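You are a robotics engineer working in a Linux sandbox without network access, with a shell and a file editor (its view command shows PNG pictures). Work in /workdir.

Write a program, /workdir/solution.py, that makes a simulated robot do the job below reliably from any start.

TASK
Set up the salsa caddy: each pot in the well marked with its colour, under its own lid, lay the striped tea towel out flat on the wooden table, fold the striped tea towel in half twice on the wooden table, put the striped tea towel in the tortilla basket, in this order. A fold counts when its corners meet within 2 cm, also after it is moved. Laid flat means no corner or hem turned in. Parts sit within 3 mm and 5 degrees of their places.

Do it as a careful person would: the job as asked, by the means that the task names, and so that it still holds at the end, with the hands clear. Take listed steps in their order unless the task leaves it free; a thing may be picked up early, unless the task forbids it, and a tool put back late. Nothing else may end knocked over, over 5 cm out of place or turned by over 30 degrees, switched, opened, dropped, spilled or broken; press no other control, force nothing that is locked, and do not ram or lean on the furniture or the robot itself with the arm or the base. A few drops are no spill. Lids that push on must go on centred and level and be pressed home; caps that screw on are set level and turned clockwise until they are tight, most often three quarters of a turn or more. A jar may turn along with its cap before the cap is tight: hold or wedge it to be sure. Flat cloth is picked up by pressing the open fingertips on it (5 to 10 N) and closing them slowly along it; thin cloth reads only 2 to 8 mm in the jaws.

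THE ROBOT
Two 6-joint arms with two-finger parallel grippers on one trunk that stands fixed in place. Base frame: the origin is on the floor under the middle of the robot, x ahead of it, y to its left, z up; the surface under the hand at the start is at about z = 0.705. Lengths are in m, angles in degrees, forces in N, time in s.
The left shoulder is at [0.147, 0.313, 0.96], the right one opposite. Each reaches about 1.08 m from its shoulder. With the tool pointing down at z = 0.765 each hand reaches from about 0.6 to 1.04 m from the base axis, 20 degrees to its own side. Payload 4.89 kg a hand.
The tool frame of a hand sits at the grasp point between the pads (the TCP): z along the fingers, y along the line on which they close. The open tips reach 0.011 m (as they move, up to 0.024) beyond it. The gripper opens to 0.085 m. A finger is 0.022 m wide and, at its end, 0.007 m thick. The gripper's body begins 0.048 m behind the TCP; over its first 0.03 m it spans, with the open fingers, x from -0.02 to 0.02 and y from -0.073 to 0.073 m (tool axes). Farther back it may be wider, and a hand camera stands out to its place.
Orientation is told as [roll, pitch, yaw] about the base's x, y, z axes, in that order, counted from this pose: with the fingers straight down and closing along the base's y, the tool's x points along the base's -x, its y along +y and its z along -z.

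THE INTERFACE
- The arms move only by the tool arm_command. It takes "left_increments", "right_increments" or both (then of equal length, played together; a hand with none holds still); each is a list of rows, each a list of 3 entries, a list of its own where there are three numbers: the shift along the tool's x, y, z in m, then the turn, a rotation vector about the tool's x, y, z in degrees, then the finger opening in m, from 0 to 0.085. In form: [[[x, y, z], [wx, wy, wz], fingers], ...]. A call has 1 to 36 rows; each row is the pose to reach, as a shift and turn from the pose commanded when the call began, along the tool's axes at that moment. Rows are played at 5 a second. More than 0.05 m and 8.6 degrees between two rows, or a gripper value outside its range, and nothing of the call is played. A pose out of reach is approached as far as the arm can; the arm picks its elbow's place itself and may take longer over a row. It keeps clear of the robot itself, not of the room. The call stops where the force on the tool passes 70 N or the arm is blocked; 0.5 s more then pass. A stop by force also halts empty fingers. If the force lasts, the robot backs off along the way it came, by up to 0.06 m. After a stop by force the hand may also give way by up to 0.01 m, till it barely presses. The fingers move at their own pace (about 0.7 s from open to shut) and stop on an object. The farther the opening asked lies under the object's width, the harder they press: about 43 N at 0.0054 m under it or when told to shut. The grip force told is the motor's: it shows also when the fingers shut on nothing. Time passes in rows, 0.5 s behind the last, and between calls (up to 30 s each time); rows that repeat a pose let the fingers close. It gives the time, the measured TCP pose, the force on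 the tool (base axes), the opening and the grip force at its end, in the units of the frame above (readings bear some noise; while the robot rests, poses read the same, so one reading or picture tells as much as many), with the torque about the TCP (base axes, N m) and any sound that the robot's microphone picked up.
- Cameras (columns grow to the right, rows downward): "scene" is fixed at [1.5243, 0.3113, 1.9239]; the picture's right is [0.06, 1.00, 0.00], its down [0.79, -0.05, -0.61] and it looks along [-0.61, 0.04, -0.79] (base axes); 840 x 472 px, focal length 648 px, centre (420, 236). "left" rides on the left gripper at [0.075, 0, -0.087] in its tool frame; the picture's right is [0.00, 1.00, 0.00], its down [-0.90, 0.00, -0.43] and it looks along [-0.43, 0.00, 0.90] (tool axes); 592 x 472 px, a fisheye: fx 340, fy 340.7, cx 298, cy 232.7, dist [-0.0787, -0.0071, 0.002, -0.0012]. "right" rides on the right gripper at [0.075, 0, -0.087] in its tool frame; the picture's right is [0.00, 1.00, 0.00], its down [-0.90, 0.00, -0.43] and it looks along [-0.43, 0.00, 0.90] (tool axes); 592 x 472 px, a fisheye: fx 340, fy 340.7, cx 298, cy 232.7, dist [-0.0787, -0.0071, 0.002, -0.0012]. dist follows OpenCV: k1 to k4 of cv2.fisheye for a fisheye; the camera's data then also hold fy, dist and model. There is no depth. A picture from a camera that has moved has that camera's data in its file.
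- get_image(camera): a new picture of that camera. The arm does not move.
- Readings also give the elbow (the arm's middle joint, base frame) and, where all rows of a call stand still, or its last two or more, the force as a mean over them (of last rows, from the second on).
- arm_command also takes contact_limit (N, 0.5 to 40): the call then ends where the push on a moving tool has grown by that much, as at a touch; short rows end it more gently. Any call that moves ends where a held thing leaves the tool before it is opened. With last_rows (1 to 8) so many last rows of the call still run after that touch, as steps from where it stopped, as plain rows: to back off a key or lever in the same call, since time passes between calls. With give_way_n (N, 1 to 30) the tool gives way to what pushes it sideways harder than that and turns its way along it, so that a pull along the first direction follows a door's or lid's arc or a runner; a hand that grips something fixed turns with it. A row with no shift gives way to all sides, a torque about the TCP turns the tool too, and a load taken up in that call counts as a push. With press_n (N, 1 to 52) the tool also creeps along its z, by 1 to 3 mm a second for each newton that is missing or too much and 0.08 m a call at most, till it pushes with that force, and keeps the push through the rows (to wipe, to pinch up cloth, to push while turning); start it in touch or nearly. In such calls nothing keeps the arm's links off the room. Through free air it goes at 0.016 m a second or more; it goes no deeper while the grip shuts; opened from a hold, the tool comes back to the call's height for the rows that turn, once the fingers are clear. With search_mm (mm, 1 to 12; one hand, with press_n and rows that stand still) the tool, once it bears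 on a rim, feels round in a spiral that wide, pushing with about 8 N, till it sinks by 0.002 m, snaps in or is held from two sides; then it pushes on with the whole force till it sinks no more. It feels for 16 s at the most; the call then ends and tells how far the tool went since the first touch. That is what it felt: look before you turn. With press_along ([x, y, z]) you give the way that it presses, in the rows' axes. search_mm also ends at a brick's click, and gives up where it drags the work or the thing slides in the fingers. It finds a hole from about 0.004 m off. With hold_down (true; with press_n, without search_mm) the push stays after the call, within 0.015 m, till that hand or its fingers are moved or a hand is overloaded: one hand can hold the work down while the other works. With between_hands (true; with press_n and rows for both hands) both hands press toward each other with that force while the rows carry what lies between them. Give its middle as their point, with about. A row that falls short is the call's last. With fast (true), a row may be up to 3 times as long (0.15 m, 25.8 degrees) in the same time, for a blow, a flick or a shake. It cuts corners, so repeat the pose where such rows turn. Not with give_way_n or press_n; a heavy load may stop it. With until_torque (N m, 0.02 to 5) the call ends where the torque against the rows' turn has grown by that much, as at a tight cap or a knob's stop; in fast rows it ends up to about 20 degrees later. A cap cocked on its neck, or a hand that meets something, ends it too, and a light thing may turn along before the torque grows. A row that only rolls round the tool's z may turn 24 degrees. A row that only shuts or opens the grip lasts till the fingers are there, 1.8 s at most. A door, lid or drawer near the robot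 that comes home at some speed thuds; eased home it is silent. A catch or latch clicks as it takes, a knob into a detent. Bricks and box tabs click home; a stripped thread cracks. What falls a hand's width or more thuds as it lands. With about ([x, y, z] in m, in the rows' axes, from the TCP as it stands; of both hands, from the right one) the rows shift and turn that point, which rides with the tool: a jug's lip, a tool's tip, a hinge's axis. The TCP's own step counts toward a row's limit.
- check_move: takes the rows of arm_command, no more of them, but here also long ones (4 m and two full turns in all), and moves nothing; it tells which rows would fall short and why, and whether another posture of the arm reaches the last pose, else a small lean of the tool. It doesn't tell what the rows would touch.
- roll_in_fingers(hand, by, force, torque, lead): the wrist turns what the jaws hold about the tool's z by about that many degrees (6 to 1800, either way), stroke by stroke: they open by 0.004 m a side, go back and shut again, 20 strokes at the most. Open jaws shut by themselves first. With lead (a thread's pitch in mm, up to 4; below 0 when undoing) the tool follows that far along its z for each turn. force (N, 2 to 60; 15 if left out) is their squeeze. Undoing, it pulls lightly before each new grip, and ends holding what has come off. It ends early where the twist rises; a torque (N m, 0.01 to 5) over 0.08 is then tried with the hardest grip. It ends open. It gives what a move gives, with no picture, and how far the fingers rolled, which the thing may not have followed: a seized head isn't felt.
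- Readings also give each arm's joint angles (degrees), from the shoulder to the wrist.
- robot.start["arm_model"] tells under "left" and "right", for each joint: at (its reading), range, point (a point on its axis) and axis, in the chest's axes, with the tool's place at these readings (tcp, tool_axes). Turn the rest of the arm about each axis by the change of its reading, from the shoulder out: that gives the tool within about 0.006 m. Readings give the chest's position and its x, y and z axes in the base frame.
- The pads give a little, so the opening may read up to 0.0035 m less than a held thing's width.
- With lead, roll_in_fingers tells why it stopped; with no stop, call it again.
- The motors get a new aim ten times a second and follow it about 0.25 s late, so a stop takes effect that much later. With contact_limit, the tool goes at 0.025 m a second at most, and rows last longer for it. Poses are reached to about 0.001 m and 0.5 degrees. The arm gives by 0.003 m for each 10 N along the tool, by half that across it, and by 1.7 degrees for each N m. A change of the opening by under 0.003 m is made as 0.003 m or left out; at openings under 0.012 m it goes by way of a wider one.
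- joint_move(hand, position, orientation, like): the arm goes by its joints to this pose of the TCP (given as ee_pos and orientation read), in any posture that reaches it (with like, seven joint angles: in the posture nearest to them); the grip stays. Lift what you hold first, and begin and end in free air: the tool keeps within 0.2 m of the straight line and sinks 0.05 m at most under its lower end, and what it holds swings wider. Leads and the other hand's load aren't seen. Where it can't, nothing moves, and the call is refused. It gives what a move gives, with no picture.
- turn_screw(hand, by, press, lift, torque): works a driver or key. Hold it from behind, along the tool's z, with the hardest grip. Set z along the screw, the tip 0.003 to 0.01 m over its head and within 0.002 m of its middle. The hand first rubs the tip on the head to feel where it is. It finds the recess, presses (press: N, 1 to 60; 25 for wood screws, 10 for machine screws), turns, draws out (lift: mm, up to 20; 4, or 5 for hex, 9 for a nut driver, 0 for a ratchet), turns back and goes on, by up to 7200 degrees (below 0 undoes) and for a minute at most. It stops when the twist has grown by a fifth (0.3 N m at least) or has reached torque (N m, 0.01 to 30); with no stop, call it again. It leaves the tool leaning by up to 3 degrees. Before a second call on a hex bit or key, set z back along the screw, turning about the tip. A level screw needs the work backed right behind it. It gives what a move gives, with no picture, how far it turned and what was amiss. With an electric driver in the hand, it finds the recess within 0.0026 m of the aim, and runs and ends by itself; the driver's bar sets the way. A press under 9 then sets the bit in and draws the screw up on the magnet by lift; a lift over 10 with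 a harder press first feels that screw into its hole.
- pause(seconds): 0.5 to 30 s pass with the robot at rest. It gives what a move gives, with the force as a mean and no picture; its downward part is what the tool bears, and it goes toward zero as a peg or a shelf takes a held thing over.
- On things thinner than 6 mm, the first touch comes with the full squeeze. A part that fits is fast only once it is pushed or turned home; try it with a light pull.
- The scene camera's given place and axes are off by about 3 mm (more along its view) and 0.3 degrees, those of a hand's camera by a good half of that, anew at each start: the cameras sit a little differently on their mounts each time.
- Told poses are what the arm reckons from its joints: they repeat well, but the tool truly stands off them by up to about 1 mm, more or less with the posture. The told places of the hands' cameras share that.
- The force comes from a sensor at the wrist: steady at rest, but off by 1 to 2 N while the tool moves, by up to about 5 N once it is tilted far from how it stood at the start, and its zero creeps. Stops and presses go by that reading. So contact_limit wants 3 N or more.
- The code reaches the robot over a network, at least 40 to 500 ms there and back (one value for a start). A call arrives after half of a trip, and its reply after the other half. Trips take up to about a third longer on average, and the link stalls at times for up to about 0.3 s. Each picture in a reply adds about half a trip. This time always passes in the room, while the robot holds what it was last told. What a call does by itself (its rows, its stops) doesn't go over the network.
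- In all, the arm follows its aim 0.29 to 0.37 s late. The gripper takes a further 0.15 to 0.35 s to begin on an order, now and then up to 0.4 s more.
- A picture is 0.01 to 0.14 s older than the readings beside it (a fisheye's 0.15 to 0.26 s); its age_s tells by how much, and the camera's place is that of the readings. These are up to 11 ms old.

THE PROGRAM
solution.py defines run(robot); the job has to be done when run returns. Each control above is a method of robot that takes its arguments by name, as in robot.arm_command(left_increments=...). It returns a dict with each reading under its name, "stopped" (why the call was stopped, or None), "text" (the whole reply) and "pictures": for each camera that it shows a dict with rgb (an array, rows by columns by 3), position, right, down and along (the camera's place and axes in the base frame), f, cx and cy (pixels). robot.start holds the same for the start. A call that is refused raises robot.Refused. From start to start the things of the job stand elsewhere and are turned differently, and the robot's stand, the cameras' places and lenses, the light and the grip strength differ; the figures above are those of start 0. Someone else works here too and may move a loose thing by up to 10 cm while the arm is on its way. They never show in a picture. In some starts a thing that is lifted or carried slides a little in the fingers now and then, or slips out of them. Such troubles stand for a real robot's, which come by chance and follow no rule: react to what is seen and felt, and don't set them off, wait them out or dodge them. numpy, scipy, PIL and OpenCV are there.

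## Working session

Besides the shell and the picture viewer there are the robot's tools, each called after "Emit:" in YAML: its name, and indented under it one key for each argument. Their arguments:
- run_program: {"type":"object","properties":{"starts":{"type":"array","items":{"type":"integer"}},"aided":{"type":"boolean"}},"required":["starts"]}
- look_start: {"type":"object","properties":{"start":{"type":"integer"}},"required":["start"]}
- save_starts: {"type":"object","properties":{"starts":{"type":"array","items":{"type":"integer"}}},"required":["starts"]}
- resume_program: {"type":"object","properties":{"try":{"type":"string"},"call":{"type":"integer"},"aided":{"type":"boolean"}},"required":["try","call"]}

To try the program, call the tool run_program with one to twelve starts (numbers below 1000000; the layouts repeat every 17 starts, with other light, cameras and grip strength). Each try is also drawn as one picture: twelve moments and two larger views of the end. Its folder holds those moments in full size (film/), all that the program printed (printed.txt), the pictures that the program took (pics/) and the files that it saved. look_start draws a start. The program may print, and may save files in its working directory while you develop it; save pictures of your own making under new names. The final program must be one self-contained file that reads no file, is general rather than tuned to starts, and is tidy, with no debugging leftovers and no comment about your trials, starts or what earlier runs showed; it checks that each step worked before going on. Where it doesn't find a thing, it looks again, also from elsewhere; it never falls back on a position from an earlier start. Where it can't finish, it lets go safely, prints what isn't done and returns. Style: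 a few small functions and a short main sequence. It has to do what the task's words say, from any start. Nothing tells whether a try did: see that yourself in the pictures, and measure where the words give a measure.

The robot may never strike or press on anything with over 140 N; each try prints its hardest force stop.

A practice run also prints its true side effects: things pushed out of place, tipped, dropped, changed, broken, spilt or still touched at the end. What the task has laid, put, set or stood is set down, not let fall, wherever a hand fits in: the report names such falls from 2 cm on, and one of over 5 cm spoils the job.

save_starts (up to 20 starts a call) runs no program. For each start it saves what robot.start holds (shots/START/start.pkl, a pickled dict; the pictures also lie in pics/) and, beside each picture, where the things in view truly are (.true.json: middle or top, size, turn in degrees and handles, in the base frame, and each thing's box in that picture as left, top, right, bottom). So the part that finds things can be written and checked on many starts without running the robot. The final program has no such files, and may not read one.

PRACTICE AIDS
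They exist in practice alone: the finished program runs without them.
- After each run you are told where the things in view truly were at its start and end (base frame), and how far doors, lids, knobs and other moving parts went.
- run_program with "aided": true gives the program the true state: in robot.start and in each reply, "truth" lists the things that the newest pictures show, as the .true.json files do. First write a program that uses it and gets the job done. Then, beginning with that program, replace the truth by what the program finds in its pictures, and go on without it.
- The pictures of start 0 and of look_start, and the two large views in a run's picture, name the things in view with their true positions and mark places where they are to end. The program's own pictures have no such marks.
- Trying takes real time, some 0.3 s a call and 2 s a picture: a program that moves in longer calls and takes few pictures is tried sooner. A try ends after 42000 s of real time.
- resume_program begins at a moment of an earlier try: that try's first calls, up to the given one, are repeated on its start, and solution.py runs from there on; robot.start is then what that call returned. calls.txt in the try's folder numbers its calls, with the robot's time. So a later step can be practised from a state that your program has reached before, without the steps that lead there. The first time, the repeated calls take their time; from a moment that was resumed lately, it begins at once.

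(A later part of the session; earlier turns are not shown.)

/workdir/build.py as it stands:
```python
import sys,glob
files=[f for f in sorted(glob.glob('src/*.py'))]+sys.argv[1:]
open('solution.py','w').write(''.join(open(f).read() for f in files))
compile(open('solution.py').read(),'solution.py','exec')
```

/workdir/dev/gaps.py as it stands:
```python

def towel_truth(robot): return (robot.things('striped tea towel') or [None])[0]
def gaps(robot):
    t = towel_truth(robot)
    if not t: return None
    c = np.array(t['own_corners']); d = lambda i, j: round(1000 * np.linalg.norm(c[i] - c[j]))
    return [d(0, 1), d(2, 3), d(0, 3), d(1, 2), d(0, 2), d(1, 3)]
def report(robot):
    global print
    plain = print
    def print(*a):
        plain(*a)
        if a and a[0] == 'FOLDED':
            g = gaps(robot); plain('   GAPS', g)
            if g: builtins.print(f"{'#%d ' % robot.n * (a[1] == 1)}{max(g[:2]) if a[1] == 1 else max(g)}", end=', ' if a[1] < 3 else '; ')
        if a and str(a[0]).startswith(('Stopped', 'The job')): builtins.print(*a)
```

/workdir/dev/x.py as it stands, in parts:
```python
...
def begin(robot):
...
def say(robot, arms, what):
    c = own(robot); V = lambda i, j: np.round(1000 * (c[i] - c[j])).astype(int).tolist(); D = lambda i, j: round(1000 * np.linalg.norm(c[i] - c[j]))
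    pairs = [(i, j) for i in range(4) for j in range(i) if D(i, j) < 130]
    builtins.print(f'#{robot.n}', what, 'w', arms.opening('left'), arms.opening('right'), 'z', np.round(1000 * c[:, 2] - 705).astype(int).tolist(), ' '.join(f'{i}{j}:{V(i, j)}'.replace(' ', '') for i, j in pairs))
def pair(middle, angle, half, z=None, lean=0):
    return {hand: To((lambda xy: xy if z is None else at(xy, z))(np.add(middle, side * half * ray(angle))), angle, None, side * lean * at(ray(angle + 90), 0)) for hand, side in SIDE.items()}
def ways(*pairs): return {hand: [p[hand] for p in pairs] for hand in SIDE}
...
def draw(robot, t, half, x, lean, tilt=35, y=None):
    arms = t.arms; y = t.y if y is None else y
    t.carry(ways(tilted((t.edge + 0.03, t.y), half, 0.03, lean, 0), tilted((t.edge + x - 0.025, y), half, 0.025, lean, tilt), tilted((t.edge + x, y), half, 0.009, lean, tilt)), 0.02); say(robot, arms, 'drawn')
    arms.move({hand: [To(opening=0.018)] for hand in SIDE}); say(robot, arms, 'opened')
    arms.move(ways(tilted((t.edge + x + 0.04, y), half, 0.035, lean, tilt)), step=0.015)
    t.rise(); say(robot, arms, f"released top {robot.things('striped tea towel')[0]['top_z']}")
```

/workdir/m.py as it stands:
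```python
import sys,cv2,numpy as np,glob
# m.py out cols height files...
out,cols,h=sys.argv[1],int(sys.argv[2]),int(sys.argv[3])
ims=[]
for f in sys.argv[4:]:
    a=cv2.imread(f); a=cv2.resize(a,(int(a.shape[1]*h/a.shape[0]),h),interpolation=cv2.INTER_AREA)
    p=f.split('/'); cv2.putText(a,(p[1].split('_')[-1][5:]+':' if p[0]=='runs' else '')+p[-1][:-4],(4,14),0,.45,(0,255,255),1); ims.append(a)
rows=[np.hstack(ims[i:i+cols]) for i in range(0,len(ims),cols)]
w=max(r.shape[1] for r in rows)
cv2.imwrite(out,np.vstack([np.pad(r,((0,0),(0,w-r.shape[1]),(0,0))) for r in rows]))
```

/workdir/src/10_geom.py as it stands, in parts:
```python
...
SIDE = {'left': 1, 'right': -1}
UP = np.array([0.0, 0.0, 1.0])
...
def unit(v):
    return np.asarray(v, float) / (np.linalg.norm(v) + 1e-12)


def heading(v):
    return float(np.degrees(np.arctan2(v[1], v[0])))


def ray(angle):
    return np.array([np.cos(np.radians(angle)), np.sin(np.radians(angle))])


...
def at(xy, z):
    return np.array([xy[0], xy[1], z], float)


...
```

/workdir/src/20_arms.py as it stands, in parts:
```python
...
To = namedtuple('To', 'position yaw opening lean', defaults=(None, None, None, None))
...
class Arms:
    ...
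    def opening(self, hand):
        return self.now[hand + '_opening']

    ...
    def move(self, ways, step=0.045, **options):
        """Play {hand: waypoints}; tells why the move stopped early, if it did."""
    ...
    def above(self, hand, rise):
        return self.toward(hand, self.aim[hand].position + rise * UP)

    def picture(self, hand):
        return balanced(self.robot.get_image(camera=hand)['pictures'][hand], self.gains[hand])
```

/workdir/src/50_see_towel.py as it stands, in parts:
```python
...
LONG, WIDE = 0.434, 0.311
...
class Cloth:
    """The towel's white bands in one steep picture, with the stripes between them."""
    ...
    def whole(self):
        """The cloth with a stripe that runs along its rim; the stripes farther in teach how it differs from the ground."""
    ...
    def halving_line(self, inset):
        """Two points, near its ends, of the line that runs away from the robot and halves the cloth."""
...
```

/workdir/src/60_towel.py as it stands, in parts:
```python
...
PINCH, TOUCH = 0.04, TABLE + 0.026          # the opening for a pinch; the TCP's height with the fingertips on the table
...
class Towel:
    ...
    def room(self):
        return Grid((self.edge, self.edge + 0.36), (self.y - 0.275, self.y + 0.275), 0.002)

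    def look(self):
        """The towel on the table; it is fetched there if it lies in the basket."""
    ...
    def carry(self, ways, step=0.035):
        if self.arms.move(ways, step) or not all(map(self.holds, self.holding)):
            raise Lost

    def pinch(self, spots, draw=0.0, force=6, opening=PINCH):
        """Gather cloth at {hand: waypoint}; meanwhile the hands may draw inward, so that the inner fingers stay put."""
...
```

```bash
cd /workdir && python3 m.py viz/b.png 3 472 $(ls runs/037_start39/pics/*.png | grep -v /000_ | tail -6)
```

```text
(no output)
```

View /workdir/viz/b.png

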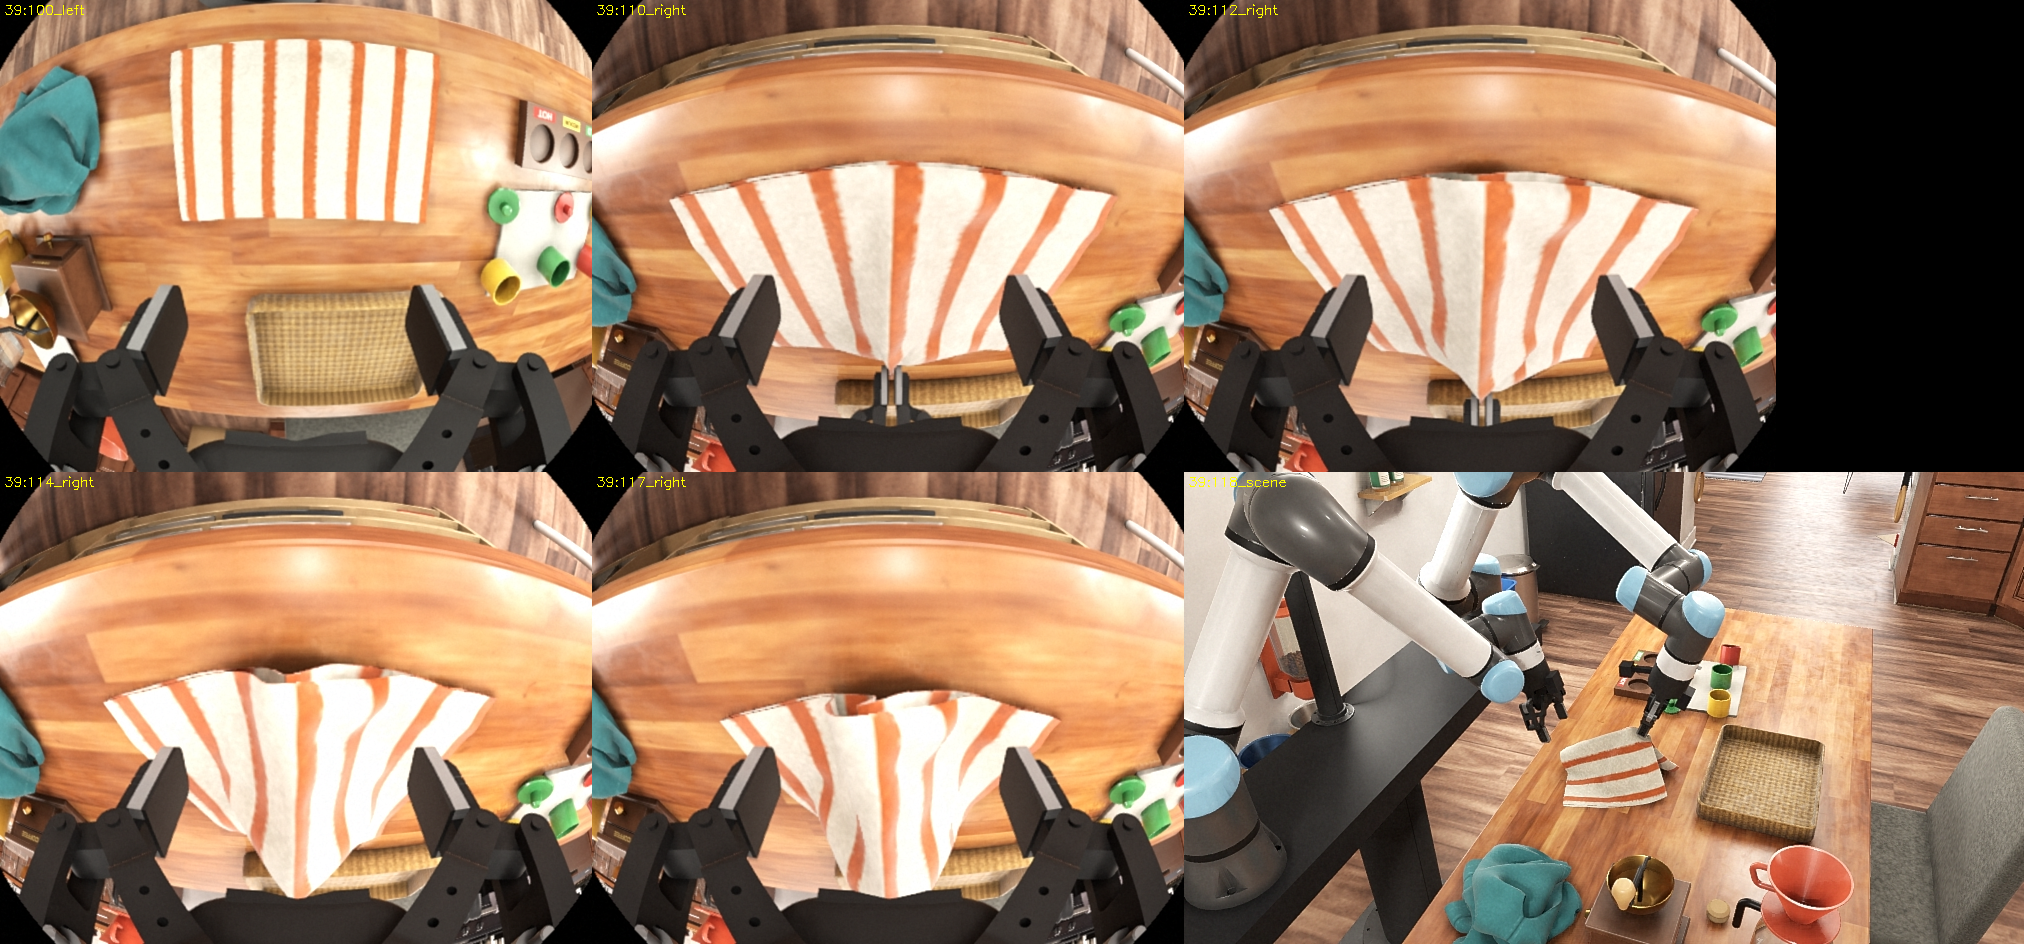

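```bash
cd /workdir && cat > dev/e35.py <<'E'
def run(robot):
    robot, arms, t = begin(robot); report(robot)
    cloth = Cloth(arms.picture('left'), t.room()).whole(); near, far = cloth.halving_line(0.014); way = unit(far - near); angle = heading(way); side = at(ray(angle + 90), 0)
    middle, half = (near + far) / 2, np.linalg.norm(far - near) / 2
    L = lambda *w, **k: arms.move({'left': list(w)}, **k); R = lambda *w, **k: arms.move({'right': list(w)}, **k)
    t.pinch(pair(middle, angle, half, lean=20), opening=0.05); say(robot, arms, 'pinched'); arms.picture('right')
    t.carry(ways(pair(middle, angle, half, TOUCH + 0.05, 20)), 0.01); say(robot, arms, 'tent'); arms.picture('right')
    R(To(opening=0.045)); say(robot, arms, 'open'); arms.picture('right')
    R(arms.above('right', -0.025), step=0.01); say(robot, arms, 'down'); arms.picture('right')
    R(To(opening=0)); say(robot, arms, 'shut'); arms.picture('right')
    R(arms.above('right', 0.012)); arms.picture('right')
    high = TOUCH + WIDE / 2 + 0.035; back = np.array([0.3, t.y]); 
    def P(xy, a, z): 
        p = pair(xy, a, half, z, 20); p['right'] = p['right']._replace(position=p['right'].position - 0.013 * UP); return p
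    t.carry(ways(*[P(middle + (back - middle) * k / 4, angle + (90 - angle) * k / 4, high) for k in range(5)], P(back, 90, TOUCH + 0.07)), 0.025); say(robot, arms, 'beyond')
    draw(robot, t, half, 0.21, 20, 20)
    t.look()
E
python3 build.py dev/log.py dev/x.py dev/gaps.py dev/e35.py
```

```text
(no output)
```

Emit:
resume_program:
  try: "036_start39"
  call: 74
  aided: true

```text
start 39: the program crashed; ended at 179 s after 19 calls; force stops 0; side effects: taco towel is still touched; picture: runs/038_start39/film.png
truly, at the start (base frame, m): salsa pot middle [0.668, 0.537, 0.738], turned 88.0 degrees; salsa lid middle [0.574, 0.394, 0.726], turned -50.0 degrees; salsa pot middle [0.686, 0.415, 0.738], turned -78.0 degrees; salsa lid middle [0.568, 0.658, 0.726], turned 167.0 degrees; salsa pot middle [0.668, 0.665, 0.736], turned 127.0 degrees; salsa lid middle [0.57, 0.539, 0.728], turned -133.0 degrees; striped tea towel middle [0.519, 0.18, 0.73], its own corners [[0.504, 0.141, 0.706], [0.494, 0.3, 0.706], [0.535, 0.242, 0.706], [0.531, 0.019, 0.706]], 22% lying open; wooden table top [0.686, -0.136, 0.705], turned 0.0 degrees; tortilla basket top [0.79, 0.19, 0.709], turned -87.0 degrees; salsa caddy middle [0.467, 0.52, 0.717], turned -90.0 degrees; salsa pot board middle [0.635, 0.531, 0.709], turned -87.0 degrees; coffee mill crank middle [0.69, -0.337, 0.903], turned to 0.0 degrees (shut 0.0, open 360.0); tortilla basket middle [0.79, 0.19, 0.725], turned -87.0 degrees
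truly, at the end (base frame, m): salsa pot middle [0.668, 0.537, 0.738], turned 88.0 degrees; salsa lid middle [0.574, 0.394, 0.726], turned -50.0 degrees; salsa pot middle [0.686, 0.415, 0.738], turned -78.0 degrees; salsa lid middle [0.568, 0.658, 0.726], turned 167.0 degrees; salsa pot middle [0.668, 0.665, 0.736], turned 127.0 degrees; salsa lid middle [0.57, 0.539, 0.728], turned -133.0 degrees; striped tea towel middle [0.308, 0.187, 0.702], its own corners [[0.377, 0.165, 0.706], [0.367, 0.155, 0.707], [0.286, 0.16, 0.568], [0.307, 0.154, 0.577]], 12% lying open; wooden table top [0.686, -0.136, 0.705], turned 0.0 degrees; tortilla basket top [0.824, 0.185, 0.709], turned -90.0 degrees; teal gym shorts middle [0.47, -0.283, 0.74], its own corners (two of the hem, then the upper outer ends) [[0.519, -0.294, 0.706], [0.514, -0.177, 0.706], [0.403, -0.164, 0.71], [0.38, -0.312, 0.707]], the middle of its top edge [0.449, -0.206, 0.706], 18% lying open; salsa caddy middle [0.467, 0.52, 0.717], turned -90.0 degrees
truly, parts that move: coffee mill crank turns from 0 (shut) to 360 (open) degrees: 0 at the start, 0 to 0 on the way, 0 at the end; coffee mill drawer slides from 0 (shut) to 75 (open) mm: 0 at the start, 0 to 0 on the way, 0 at the end
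#7 pinched w 0.0035 0.0099 z [1, 3, 3, 1] 10:[-4,8,2] 32:[3,-2,-2]
#9 tent w 0.0035 0.0099 z [1, 3, 3, 1] 10:[-7,12,2] 32:[3,-3,-2]
#11 open w 0.0035 0.0451 z [1, 3, 5, 1] 10:[-7,11,2] 32:[3,0,-4]
#13 down w 0.0035 0.0451 z [1, 3, 5, 1] 10:[-7,11,2] 32:[3,0,-4]
#15 shut w 0.0035 0.0 z [1, 3, 5, 1] 10:[-7,11,2] 32:[3,0,-4]
Traceback (most recent call last):
  File "solution.py", line 1237, in run
    t.carry(ways(*[P(middle + (back - middle) * k / 4, angle + (90 - angle) * k / 4, high) for k in range(5)], P(back, 90, TOUCH + 0.07)), 0.025); say(robot, arms, 'beyond')
    ~~~~~~~^^^^^^^^^^^^^^^^^^^^^^^^^^^^^^^^^^^^^^^^^^^^^^^^^^^^^^^^^^^^^^^^^^^^^^^^^^^^^^^^^^^^^^^^^^^^^^^^^^^^^^^^^^^^^^^^^^^^^^^^^^^^^^^^^^^^^^
  File "solution.py", line 866, in carry
    raise Lost
<run_path>.Lost
```

```bash
cd /workdir && cat z.py; python3 - <<'E'
import glob,cv2,numpy as np
F=[f for f in sorted(glob.glob('runs/038_start39/pics/*right.png')) if '/000_' not in f][:6]
I=[cv2.resize(cv2.imread(f)[170:400,146:446],None,fx=1.6,fy=1.6)[::-1,::-1] for f in F]
cv2.imwrite('viz/b.png',np.vstack([np.hstack(I[:3]),np.hstack(I[3:])]))
E
```

```text
"""python3 z.py RUNDIR [r0 r1 c0 c1 scale cols] -> viz/a.png: crops of the right-camera pictures"""
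import sys,glob,cv2,numpy as np
a=[float(x) for x in sys.argv[2:]]; r0,r1,c0,c1,s,cols=a+[185,300,120,480,2,2][len(a):]; cols=int(cols)
I=[cv2.resize(cv2.imread(f)[int(r0):int(r1),int(c0):int(c1)],None,fx=s,fy=s,interpolation=cv2.INTER_CUBIC) for f in sorted(glob.glob(f'runs/{sys.argv[1]}*/pics/*right.png'))]
I+=[0*I[0]]*(-len(I)%cols); cv2.imwrite('viz/a.png',np.vstack([np.hstack(I[i:i+cols]) for i in range(0,len(I),cols)]))
```

View /workdir/viz/b.png

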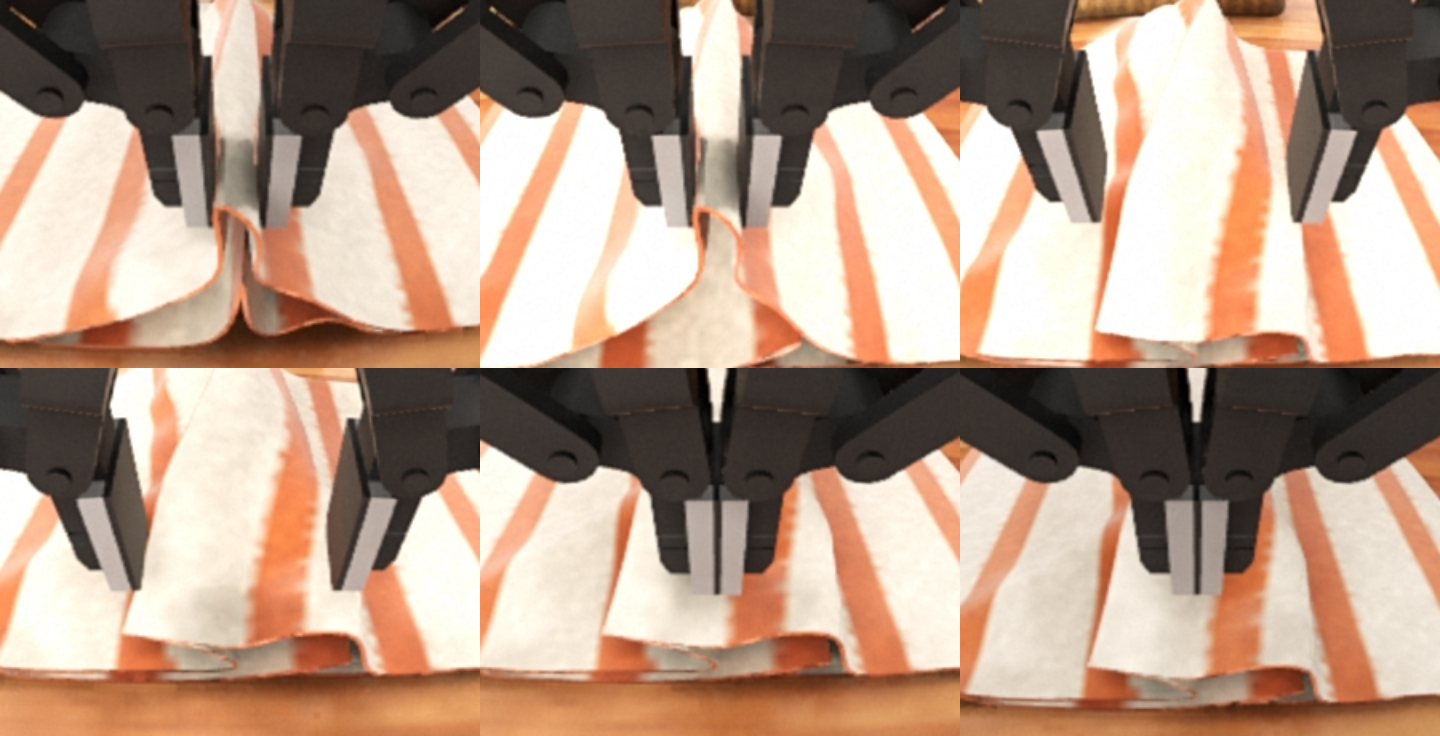

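```bash
cd /workdir; python3 - <<'E'
import glob,cv2,numpy as np
F=[f for f in sorted(glob.glob('runs/028_start39/pics/*right.png')) if '/000_' not in f][:5]+[f for f in sorted(glob.glob('runs/027_start39/pics/*right.png')) if '/000_' not in f][1:2]
I=[cv2.resize(cv2.imread(f)[190:340,196:396],None,fx=2.5,fy=2.5,interpolation=cv2.INTER_CUBIC)[::-1,::-1] for f in F]
cv2.imwrite('viz/b.png',np.vstack([np.hstack(I[:3]),np.hstack(I[3:])]))
E
grep -v TOWEL runs/028_start39/log.txt | head -12 | cut -c1-120
```

```text
#1 t=152/5 l [0.5795,0.12,0.7512] o=[0.3,20.1,0.2] F=[-0.3,0.0,1.0] w=0.0496 g=0.1  
#1 t=152/5 r [0.3992,0.1195,0.752] o=[0.0,-19.8,-0.1] F=[0.2,0.4,1.4] w=0.0499 g=0.2  
#2 t=154/14 l [0.5805,0.12,0.7301] o=[0.3,20.0,0.3] F=[0.3,-0.1,1.3] w=0.0499 g=0.3 {'contact_limit': 4} stopped in row 
#2 t=154/14 r [0.3995,0.1192,0.7311] o=[0.0,-19.8,-0.1] F=[0.0,0.0,2.5] w=0.0499 g=0.9 {'contact_limit': 4} stopped in r
#3 t=155/25 l [0.58,0.1203,0.7299] o=[0.2,19.8,0.2] F=[0.8,-0.9,3.6] w=0.0499 g=1.0 {'press_n': 6} 
#3 t=155/25 r [0.4003,0.1197,0.7308] o=[0.0,-19.8,-0.1] F=[-1.2,-0.4,5.3] w=0.0506 g=0.7 {'press_n': 6} 
#4 t=157/43 l [0.5806,0.1205,0.7331] o=[0.4,19.8,0.3] F=[-1.6,1.0,7.4] w=0.0128 g=2.1 {'press_n': 6} 
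#4 t=157/43 r [0.3999,0.1199,0.7339] o=[0.0,-20.1,-0.1] F=[1.4,-0.4,8.0] w=0.0112 g=3.2 {'press_n': 6} 
#5 PIC right
#6 t=159/64 l [0.5804,0.1204,0.7336] o=[0.3,19.8,0.2] F=[-0.7,-0.3,0.8] w=0.0051 g=5.9  
#6 t=159/64 r [0.3998,0.1198,0.7346] o=[0.0,-20.0,-0.1] F=[0.3,0.9,2.3] w=0.0035 g=6.1  
#7 t=160/72 l [0.5801,0.1207,0.7447] o=[0.3,19.8,0.2] F=[-0.4,0.7,-0.6] w=0.0048 g=5.2  
```

View /workdir/viz/b.png

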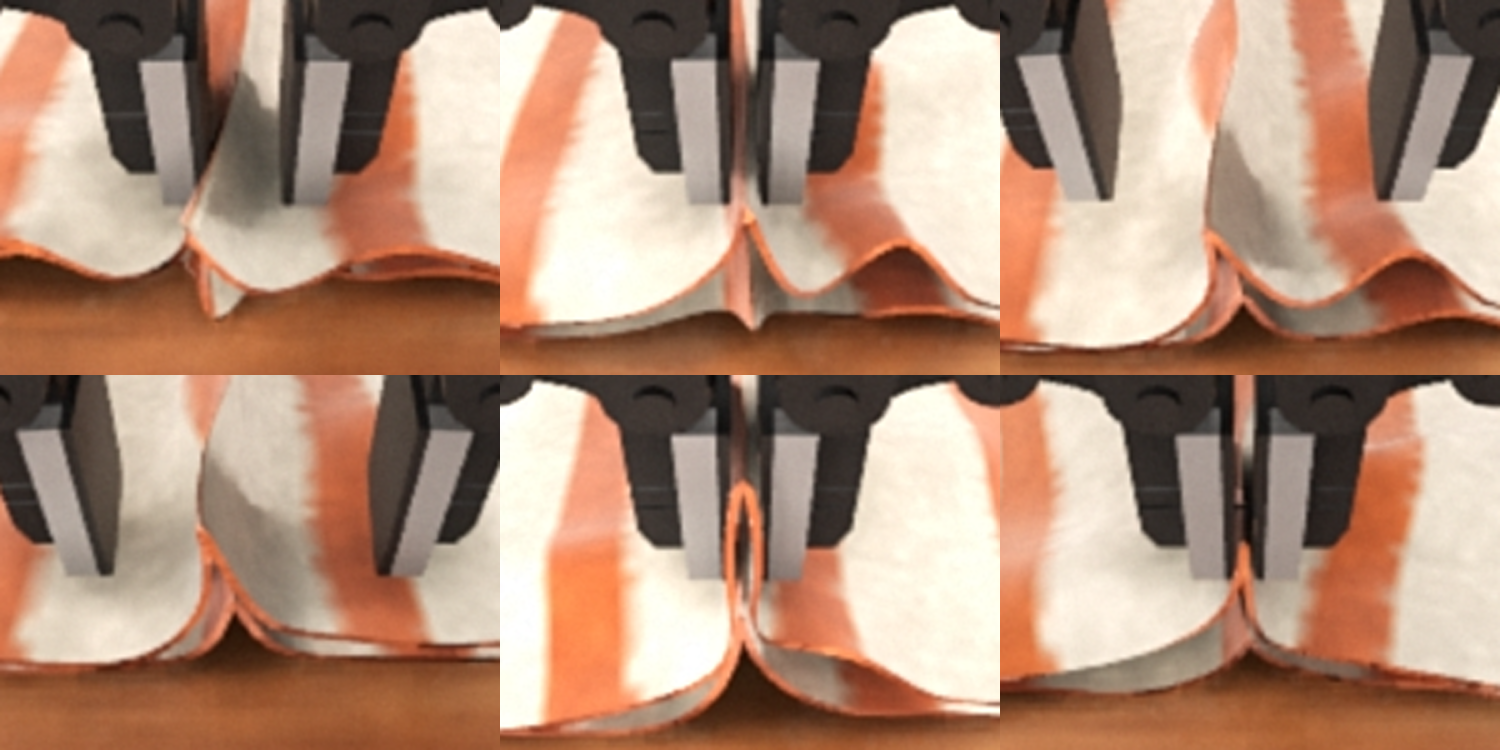

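```bash
cd /workdir && cat > dev/e36.py <<'E'
def run(robot):
    robot, arms, t = begin(robot)
    cloth = Cloth(arms.picture('left'), t.room()).whole(); near, far = cloth.halving_line(0); way = unit(far - near); angle = heading(way); side = at(ray(angle + 90), 0)
    near, far = near + P['inset'] * way + (0, 0.003 + P['dy']), far - P.get('spine', 0.014) * way + (0, 0.003 + P['dy'])
    middle, half = (near + far) / 2, np.linalg.norm(far - near) / 2
    B = lambda f, **k: arms.move({h: f(h) for h in SIDE}, **k); lean = P.get('lean', 20); force = P.get('force', 6)
    arms.move({h: [w._replace(opening=P['opening']) for w in ws] for h, ws in ways(pair(middle, angle, half, TOUCH + 0.1, lean), pair(middle, angle, half, TOUCH + 0.012, lean)).items()})
    B(lambda h: [arms.above(h, -0.02)], step=0.005, contact_limit=4)
    B(lambda h: [To(), To()], press_n=force)
    B(lambda h: [To(opening=o) for o in np.linspace(P['opening'], P.get('until', 0.012), P.get('rows', 1) + 1)[1:]], press_n=force); w = arms.opening('left'), arms.opening('right'); arms.picture('right')
    B(lambda h: [arms.above(h, 0.003)._replace(opening=0)]); say(robot, arms, f'{P} gathered {w}'); arms.picture('right')
    arms.move(ways(pair(middle, angle, half, TOUCH + 0.17, lean)), step=0.025); say(robot, arms, 'hang'); arms.picture('right')
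E
cat > x.sh <<'E'
#!/bin/bash
# x.sh eNN "dict args"
echo "P = dict($2)" > dev/par.py; python3 build.py dev/log.py dev/x.py dev/gaps.py dev/par.py dev/$1.py
E
chmod +x x.sh; ./x.sh e36 "inset=.031,dy=0,opening=.05"
```

```text
(no output)
```

Emit:
resume_program:
  try: "036_start39"
  call: 74
  aided: true

```text
start 39: the program ran to its end; ended at 165 s after 10 calls; force stops 0; side effects: taco towel is still touched; picture: runs/039_start39/film.png
truly, at the start (base frame, m): salsa pot middle [0.668, 0.537, 0.738], turned 88.0 degrees; salsa lid middle [0.574, 0.394, 0.726], turned -50.0 degrees; salsa pot middle [0.686, 0.415, 0.738], turned -78.0 degrees; salsa lid middle [0.568, 0.658, 0.726], turned 167.0 degrees; salsa pot middle [0.668, 0.665, 0.736], turned 127.0 degrees; salsa lid middle [0.57, 0.539, 0.728], turned -133.0 degrees; striped tea towel middle [0.519, 0.18, 0.73], its own corners [[0.504, 0.141, 0.706], [0.494, 0.3, 0.706], [0.535, 0.242, 0.706], [0.531, 0.019, 0.706]], 22% lying open; wooden table top [0.686, -0.136, 0.705], turned 0.0 degrees; tortilla basket top [0.79, 0.19, 0.709], turned -87.0 degrees; salsa caddy middle [0.467, 0.52, 0.717], turned -90.0 degrees; salsa pot board middle [0.635, 0.531, 0.709], turned -87.0 degrees; coffee mill crank middle [0.69, -0.337, 0.903], turned to 0.0 degrees (shut 0.0, open 360.0); tortilla basket middle [0.79, 0.19, 0.725], turned -87.0 degrees
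truly, at the end (base frame, m): salsa pot middle [0.668, 0.537, 0.738], turned 88.0 degrees; salsa lid middle [0.574, 0.394, 0.726], turned -50.0 degrees; salsa pot middle [0.686, 0.415, 0.738], turned -78.0 degrees; salsa lid middle [0.568, 0.658, 0.726], turned 167.0 degrees; salsa pot middle [0.668, 0.665, 0.736], turned 127.0 degrees; salsa lid middle [0.57, 0.539, 0.728], turned -133.0 degrees; striped tea towel middle [0.488, 0.121, 0.806], its own corners [[0.389, 0.119, 0.728], [0.389, 0.114, 0.734], [0.386, 0.122, 0.734], [0.391, 0.121, 0.728]], 6% lying open; wooden table top [0.686, -0.136, 0.705], turned 0.0 degrees; tortilla basket top [0.824, 0.185, 0.709], turned -90.0 degrees; tortilla basket middle [0.824, 0.185, 0.725], turned -90.0 degrees; coffee pad middle [0.8, -0.175, 0.723], turned 0.0 degrees; coffee pad middle [0.8, -0.175, 0.711], turned 0.0 degrees; coffee mill middle [0.69, -0.27, 0.788], turned -90.0 degrees; coffee mill drawer middle [0.668, -0.27, 0.737], slid to 0.0 (shut 0.0, open 0.075); teal gym shorts middle [0.47, -0.283, 0.74], its own corners (two of the hem, then the upper outer ends) [[0.519, -0.294, 0.706], [0.514, -0.177, 0.706], [0.403, -0.164, 0.71], [0.38, -0.312, 0.707]], the middle of its top edge [0.449, -0.206, 0.706], 18% lying open; salsa caddy middle [0.467, 0.52, 0.717], turned -90.0 degrees
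truly, parts that move: coffee mill crank turns from 0 (shut) to 360 (open) degrees: 0 at the start, 0 to 0 on the way, 0 at the end; coffee mill drawer slides from 0 (shut) to 75 (open) mm: 0 at the start, 0 to 0 on the way, 0 at the end
#7 {'inset': 0.031, 'dy': 0, 'opening': 0.05} gathered (0.0131, 0.0128) w 0.0048 0.0045 z [1, 3, 3, 1] 10:[-2,4,2] 32:[3,-3,-2]
#9 hang w 0.0048 0.0045 z [23, 29, 29, 23] 10:[-1,-6,6] 20:[-3,4,6] 21:[-2,10,0] 30:[2,1,0] 31:[3,7,-6] 32:[5,-3,-6]
```

```bash
cd /workdir && ./x.sh e36 "inset=.031,dy=-.003,opening=.062"
```

```text
(no output)
```

Emit:
resume_program:
  try: "036_start39"
  call: 74
  aided: true

```text
start 39: the program ran to its end; ended at 167 s after 10 calls; force stops 0; side effects: taco towel is still touched; picture: runs/040_start39/film.png
truly, at the start (base frame, m): salsa pot middle [0.668, 0.537, 0.738], turned 88.0 degrees; salsa lid middle [0.574, 0.394, 0.726], turned -50.0 degrees; salsa pot middle [0.686, 0.415, 0.738], turned -78.0 degrees; salsa lid middle [0.568, 0.658, 0.726], turned 167.0 degrees; salsa pot middle [0.668, 0.665, 0.736], turned 127.0 degrees; salsa lid middle [0.57, 0.539, 0.728], turned -133.0 degrees; striped tea towel middle [0.519, 0.18, 0.73], its own corners [[0.504, 0.141, 0.706], [0.494, 0.3, 0.706], [0.535, 0.242, 0.706], [0.531, 0.019, 0.706]], 22% lying open; wooden table top [0.686, -0.136, 0.705], turned 0.0 degrees; tortilla basket top [0.79, 0.19, 0.709], turned -87.0 degrees; salsa caddy middle [0.467, 0.52, 0.717], turned -90.0 degrees; salsa pot board middle [0.635, 0.531, 0.709], turned -87.0 degrees; coffee mill crank middle [0.69, -0.337, 0.903], turned to 0.0 degrees (shut 0.0, open 360.0); tortilla basket middle [0.79, 0.19, 0.725], turned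 -87.0 degrees
truly, at the end (base frame, m): salsa pot middle [0.668, 0.537, 0.738], turned 88.0 degrees; salsa lid middle [0.574, 0.394, 0.726], turned -50.0 degrees; salsa pot middle [0.686, 0.415, 0.738], turned -78.0 degrees; salsa lid middle [0.568, 0.658, 0.726], turned 167.0 degrees; salsa pot middle [0.668, 0.665, 0.736], turned 127.0 degrees; salsa lid middle [0.57, 0.539, 0.728], turned -133.0 degrees; striped tea towel middle [0.514, 0.12, 0.798], its own corners [[0.461, 0.095, 0.706], [0.394, 0.106, 0.748], [0.403, 0.115, 0.73], [0.479, 0.186, 0.706]], 13% lying open; wooden table top [0.686, -0.136, 0.705], turned 0.0 degrees; tortilla basket top [0.824, 0.185, 0.709], turned -90.0 degrees; tortilla basket middle [0.824, 0.185, 0.725], turned -90.0 degrees; coffee pad middle [0.8, -0.175, 0.723], turned 0.0 degrees; coffee pad middle [0.8, -0.175, 0.711], turned 0.0 degrees; coffee mill middle [0.69, -0.27, 0.788], turned -90.0 degrees; coffee mill drawer middle [0.668, -0.27, 0.737], slid to 0.0 (shut 0.0, open 0.075); teal gym shorts middle [0.47, -0.283, 0.74], its own corners (two of the hem, then the upper outer ends) [[0.519, -0.294, 0.706], [0.514, -0.177, 0.706], [0.403, -0.164, 0.71], [0.38, -0.312, 0.707]], the middle of its top edge [0.449, -0.206, 0.706], 18% lying open; salsa caddy middle [0.467, 0.52, 0.717], turned -90.0 degrees
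truly, parts that move: coffee mill crank turns from 0 (shut) to 360 (open) degrees: 0 at the start, 0 to 0 on the way, 0 at the end; coffee mill drawer slides from 0 (shut) to 75 (open) mm: 0 at the start, 0 to 0 on the way, 0 at the end
#7 {'inset': 0.031, 'dy': -0.003, 'opening': 0.062} gathered (0.0109, 0.0134) w 0.0032 0.0109 z [1, 3, 3, 1] 10:[-1,3,2] 32:[3,-2,-2]
#9 hang w 0.0032 0.0109 z [1, 43, 25, 1] 10:[-67,10,42] 20:[-59,25,24] 21:[8,15,-18] 30:[18,91,0] 31:[85,81,-42] 32:[77,66,-24]
```

```bash
cd /workdir && ./x.sh e36 "inset=.031,dy=.003,opening=.075,force=4"
```

```text
(no output)
```

Emit:
resume_program:
  try: "036_start39"
  call: 74
  aided: true

```text
start 39: the program ran to its end; ended at 169 s after 10 calls; force stops 0; side effects: taco towel is still touched; picture: runs/041_start39/film.png
truly, at the start (base frame, m): salsa pot middle [0.668, 0.537, 0.738], turned 88.0 degrees; salsa lid middle [0.574, 0.394, 0.726], turned -50.0 degrees; salsa pot middle [0.686, 0.415, 0.738], turned -78.0 degrees; salsa lid middle [0.568, 0.658, 0.726], turned 167.0 degrees; salsa pot middle [0.668, 0.665, 0.736], turned 127.0 degrees; salsa lid middle [0.57, 0.539, 0.728], turned -133.0 degrees; striped tea towel middle [0.519, 0.18, 0.73], its own corners [[0.504, 0.141, 0.706], [0.494, 0.3, 0.706], [0.535, 0.242, 0.706], [0.531, 0.019, 0.706]], 22% lying open; wooden table top [0.686, -0.136, 0.705], turned 0.0 degrees; tortilla basket top [0.79, 0.19, 0.709], turned -87.0 degrees; salsa caddy middle [0.467, 0.52, 0.717], turned -90.0 degrees; salsa pot board middle [0.635, 0.531, 0.709], turned -87.0 degrees; coffee mill crank middle [0.69, -0.337, 0.903], turned to 0.0 degrees (shut 0.0, open 360.0); tortilla basket middle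 [0.79, 0.19, 0.725], turned -87.0 degrees
truly, at the end (base frame, m): salsa pot middle [0.668, 0.537, 0.738], turned 88.0 degrees; salsa lid middle [0.574, 0.394, 0.726], turned -50.0 degrees; salsa pot middle [0.686, 0.415, 0.738], turned -78.0 degrees; salsa lid middle [0.568, 0.658, 0.726], turned 167.0 degrees; salsa pot middle [0.668, 0.665, 0.736], turned 127.0 degrees; salsa lid middle [0.57, 0.539, 0.728], turned -133.0 degrees; striped tea towel middle [0.486, 0.124, 0.823], its own corners [[0.387, 0.124, 0.747], [0.387, 0.118, 0.752], [0.377, 0.126, 0.762], [0.389, 0.126, 0.749]], 6% lying open; wooden table top [0.686, -0.136, 0.705], turned 0.0 degrees; tortilla basket top [0.824, 0.185, 0.709], turned -90.0 degrees; tortilla basket middle [0.824, 0.185, 0.725], turned -90.0 degrees; coffee pad middle [0.8, -0.175, 0.723], turned 0.0 degrees; coffee pad middle [0.8, -0.175, 0.711], turned 0.0 degrees; coffee mill middle [0.69, -0.27, 0.788], turned -90.0 degrees; coffee mill drawer middle [0.668, -0.27, 0.737], slid to 0.0 (shut 0.0, open 0.075); salsa caddy middle [0.467, 0.52, 0.717], turned -90.0 degrees; teal gym shorts middle [0.47, -0.283, 0.74], its own corners (two of the hem, then the upper outer ends) [[0.519, -0.294, 0.706], [0.514, -0.177, 0.706], [0.403, -0.164, 0.71], [0.38, -0.312, 0.707]], the middle of its top edge [0.449, -0.206, 0.706], 18% lying open
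truly, parts that move: coffee mill crank turns from 0 (shut) to 360 (open) degrees: 0 at the start, 0 to 0 on the way, 0 at the end; coffee mill drawer slides from 0 (shut) to 75 (open) mm: 0 at the start, 0 to 0 on the way, 0 at the end
#7 {'inset': 0.031, 'dy': 0.003, 'opening': 0.075, 'force': 4} gathered (0.0122, 0.0109) w 0.0048 0.0048 z [1, 3, 3, 1] 10:[-2,4,2] 32:[12,11,-2]
#9 hang w 0.0048 0.0038 z [42, 47, 57, 44] 10:[0,-6,5] 20:[-10,2,15] 21:[-10,8,10] 30:[2,2,2] 31:[2,8,-3] 32:[12,0,-13]
```

```bash
cd /workdir && cat > zz.py <<'E'
import glob,cv2,numpy as np,sys
rows=[]
for r in sys.argv[1:]:
    F=[f for f in sorted(glob.glob(f'runs/{r}_start*/pics/*right.png')) if '/000_' not in f][:3]
    rows.append(np.hstack([cv2.resize(cv2.imread(f)[190:320,176:416],None,fx=1.8,fy=1.8,interpolation=cv2.INTER_CUBIC)[::-1,::-1] for f in F]))
cv2.imwrite('viz/b.png',np.vstack(rows))
E
python3 zz.py 039 040 041
```

```text
(no output)
```

View /workdir/viz/b.png

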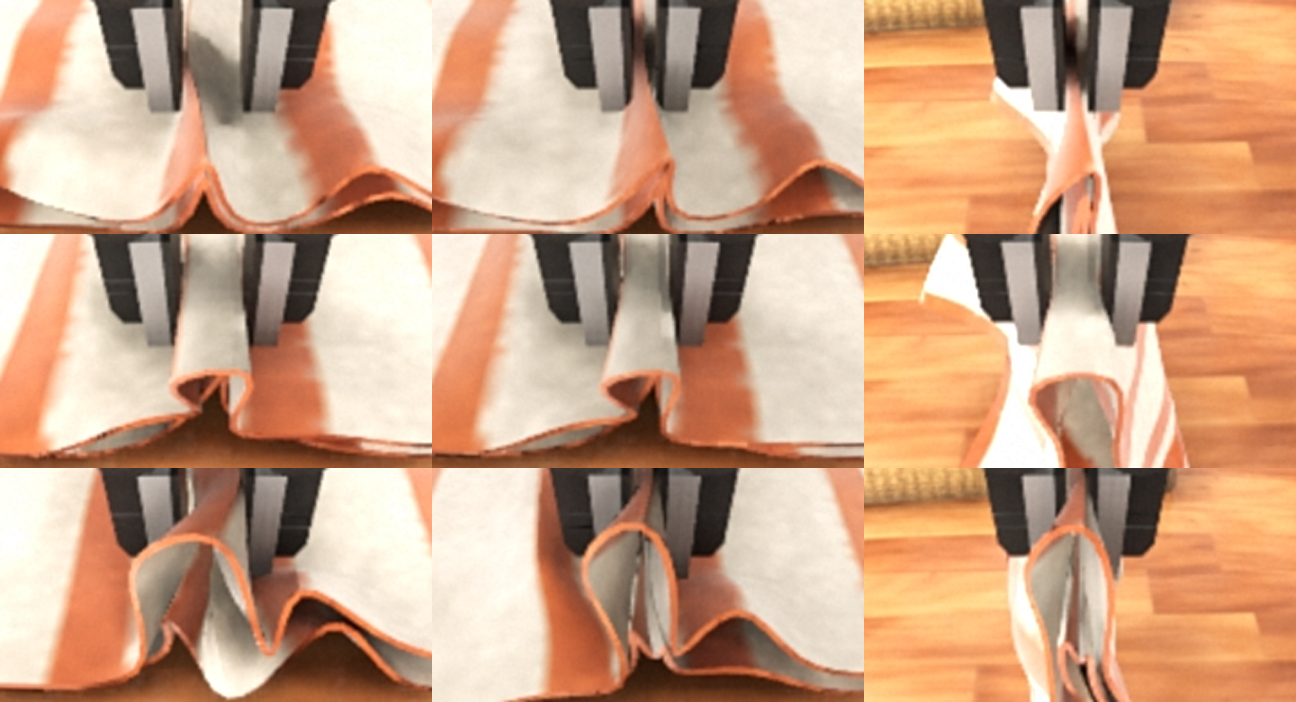

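```bash
cd /workdir && sed -i "s/w._replace(opening=P\['opening'\])/w._replace(opening=O[h])/; s/np.linspace(P\['opening'\], /np.linspace(O[h], /; s/    middle, half = (near + far)/    O = {'right': P['opening'], 'left': P.get('far', P['opening'])}; middle, half = (near + far)/" dev/e36.py && ./x.sh e36 "inset=.031,dy=-.004,opening=.04,far=.055,force=5,rows=3"
```

```text
(no output)
```

Emit:
resume_program:
  try: "036_start39"
  call: 74
  aided: true

```text
start 39: the program ran to its end; ended at 165 s after 10 calls; force stops 0; side effects: taco towel is still touched; picture: runs/042_start39/film.png
truly, at the start (base frame, m): salsa pot middle [0.668, 0.537, 0.738], turned 88.0 degrees; salsa lid middle [0.574, 0.394, 0.726], turned -50.0 degrees; salsa pot middle [0.686, 0.415, 0.738], turned -78.0 degrees; salsa lid middle [0.568, 0.658, 0.726], turned 167.0 degrees; salsa pot middle [0.668, 0.665, 0.736], turned 127.0 degrees; salsa lid middle [0.57, 0.539, 0.728], turned -133.0 degrees; striped tea towel middle [0.519, 0.18, 0.73], its own corners [[0.504, 0.141, 0.706], [0.494, 0.3, 0.706], [0.535, 0.242, 0.706], [0.531, 0.019, 0.706]], 22% lying open; wooden table top [0.686, -0.136, 0.705], turned 0.0 degrees; tortilla basket top [0.79, 0.19, 0.709], turned -87.0 degrees; salsa caddy middle [0.467, 0.52, 0.717], turned -90.0 degrees; salsa pot board middle [0.635, 0.531, 0.709], turned -87.0 degrees; coffee mill crank middle [0.69, -0.337, 0.903], turned to 0.0 degrees (shut 0.0, open 360.0); tortilla basket middle [0.79, 0.19, 0.725], turned -87.0 degrees
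truly, at the end (base frame, m): salsa pot middle [0.668, 0.537, 0.738], turned 88.0 degrees; salsa lid middle [0.574, 0.394, 0.726], turned -50.0 degrees; salsa pot middle [0.686, 0.415, 0.738], turned -78.0 degrees; salsa lid middle [0.568, 0.658, 0.726], turned 167.0 degrees; salsa pot middle [0.668, 0.665, 0.736], turned 127.0 degrees; salsa lid middle [0.57, 0.539, 0.728], turned -133.0 degrees; striped tea towel middle [0.491, 0.119, 0.812], its own corners [[0.398, 0.121, 0.73], [0.398, 0.116, 0.733], [0.391, 0.123, 0.736], [0.393, 0.122, 0.73]], 8% lying open; wooden table top [0.686, -0.136, 0.705], turned 0.0 degrees; tortilla basket top [0.824, 0.185, 0.709], turned -90.0 degrees; tortilla basket middle [0.824, 0.185, 0.725], turned -90.0 degrees; coffee pad middle [0.8, -0.175, 0.723], turned 0.0 degrees; coffee pad middle [0.8, -0.175, 0.711], turned 0.0 degrees; coffee mill middle [0.69, -0.27, 0.788], turned -90.0 degrees; coffee mill drawer middle [0.668, -0.27, 0.737], slid to 0.0 (shut 0.0, open 0.075); teal gym shorts middle [0.47, -0.283, 0.74], its own corners (two of the hem, then the upper outer ends) [[0.519, -0.294, 0.706], [0.514, -0.177, 0.706], [0.403, -0.164, 0.71], [0.38, -0.312, 0.707]], the middle of its top edge [0.449, -0.206, 0.706], 18% lying open; salsa caddy middle [0.467, 0.52, 0.717], turned -90.0 degrees
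truly, parts that move: coffee mill crank turns from 0 (shut) to 360 (open) degrees: 0 at the start, 0 to 0 on the way, 0 at the end; coffee mill drawer slides from 0 (shut) to 75 (open) mm: 0 at the start, 0 to 0 on the way, 0 at the end
#7 {'inset': 0.031, 'dy': -0.004, 'opening': 0.04, 'far': 0.055, 'force': 5, 'rows': 3} gathered (0.0099, 0.0115) w 0.0035 0.0045 z [1, 3, 3, 1] 10:[-1,3,2] 32:[3,-2,-2]
#9 hang w 0.0035 0.0045 z [25, 28, 31, 25] 10:[0,-6,3] 20:[-7,3,6] 21:[-7,9,3] 30:[-6,1,0] 31:[-6,7,-3] 32:[1,-2,-6]
```

```bash
cd /workdir && ./x.sh e36 "inset=.031,dy=.006,opening=.04,far=.055,force=5,rows=3"
```

```text
(no output)
```

Emit:
resume_program:
  try: "036_start39"
  call: 74
  aided: true

```text
start 39: the program ran to its end; ended at 168 s after 10 calls; force stops 0; side effects: taco towel is still touched; picture: runs/043_start39/film.png
truly, at the start (base frame, m): salsa pot middle [0.668, 0.537, 0.738], turned 88.0 degrees; salsa lid middle [0.574, 0.394, 0.726], turned -50.0 degrees; salsa pot middle [0.686, 0.415, 0.738], turned -78.0 degrees; salsa lid middle [0.568, 0.658, 0.726], turned 167.0 degrees; salsa pot middle [0.668, 0.665, 0.736], turned 127.0 degrees; salsa lid middle [0.57, 0.539, 0.728], turned -133.0 degrees; striped tea towel middle [0.519, 0.18, 0.73], its own corners [[0.504, 0.141, 0.706], [0.494, 0.3, 0.706], [0.535, 0.242, 0.706], [0.531, 0.019, 0.706]], 22% lying open; wooden table top [0.686, -0.136, 0.705], turned 0.0 degrees; tortilla basket top [0.79, 0.19, 0.709], turned -87.0 degrees; salsa caddy middle [0.467, 0.52, 0.717], turned -90.0 degrees; salsa pot board middle [0.635, 0.531, 0.709], turned -87.0 degrees; coffee mill crank middle [0.69, -0.337, 0.903], turned to 0.0 degrees (shut 0.0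, open 360.0); tortilla basket middle [0.79, 0.19, 0.725], turned -87.0 degrees
truly, at the end (base frame, m): salsa pot middle [0.668, 0.537, 0.738], turned 88.0 degrees; salsa lid middle [0.574, 0.394, 0.726], turned -50.0 degrees; salsa pot middle [0.686, 0.415, 0.738], turned -78.0 degrees; salsa lid middle [0.568, 0.658, 0.726], turned 167.0 degrees; salsa pot middle [0.668, 0.665, 0.736], turned 127.0 degrees; salsa lid middle [0.57, 0.539, 0.728], turned -133.0 degrees; striped tea towel middle [0.512, 0.126, 0.792], its own corners [[0.471, 0.057, 0.706], [0.39, 0.114, 0.734], [0.399, 0.134, 0.731], [0.486, 0.186, 0.706]], 13% lying open; wooden table top [0.686, -0.136, 0.705], turned 0.0 degrees; tortilla basket top [0.824, 0.185, 0.709], turned -90.0 degrees; tortilla basket middle [0.824, 0.185, 0.725], turned -90.0 degrees; coffee pad middle [0.8, -0.175, 0.723], turned 0.0 degrees; coffee pad middle [0.8, -0.175, 0.711], turned 0.0 degrees; coffee mill middle [0.69, -0.27, 0.788], turned -90.0 degrees; coffee mill drawer middle [0.668, -0.27, 0.737], slid to 0.0 (shut 0.0, open 0.075); salsa caddy middle [0.467, 0.52, 0.717], turned -90.0 degrees; teal gym shorts middle [0.47, -0.283, 0.74], its own corners (two of the hem, then the upper outer ends) [[0.519, -0.294, 0.706], [0.514, -0.177, 0.706], [0.403, -0.164, 0.71], [0.38, -0.312, 0.707]], the middle of its top edge [0.449, -0.206, 0.706], 18% lying open
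truly, parts that move: coffee mill crank turns from 0 (shut) to 360 (open) degrees: 0 at the start, 0 to 0 on the way, 0 at the end; coffee mill drawer slides from 0 (shut) to 75 (open) mm: 0 at the start, 0 to 0 on the way, 0 at the end
#7 {'inset': 0.031, 'dy': 0.006, 'opening': 0.04, 'far': 0.055, 'force': 5, 'rows': 3} gathered (0.0134, 0.0112) w 0.0096 0.0026 z [1, 3, 5, 1] 10:[-7,17,2] 32:[3,-1,-4]
#9 hang w 0.008 0.0026 z [1, 29, 26, 1] 10:[-81,52,28] 20:[-72,75,25] 21:[9,23,-3] 31:[96,78,-28] 32:[87,55,-25]
```

```bash
cd /workdir && python3 zz.py 042 043
```

```text
(no output)
```

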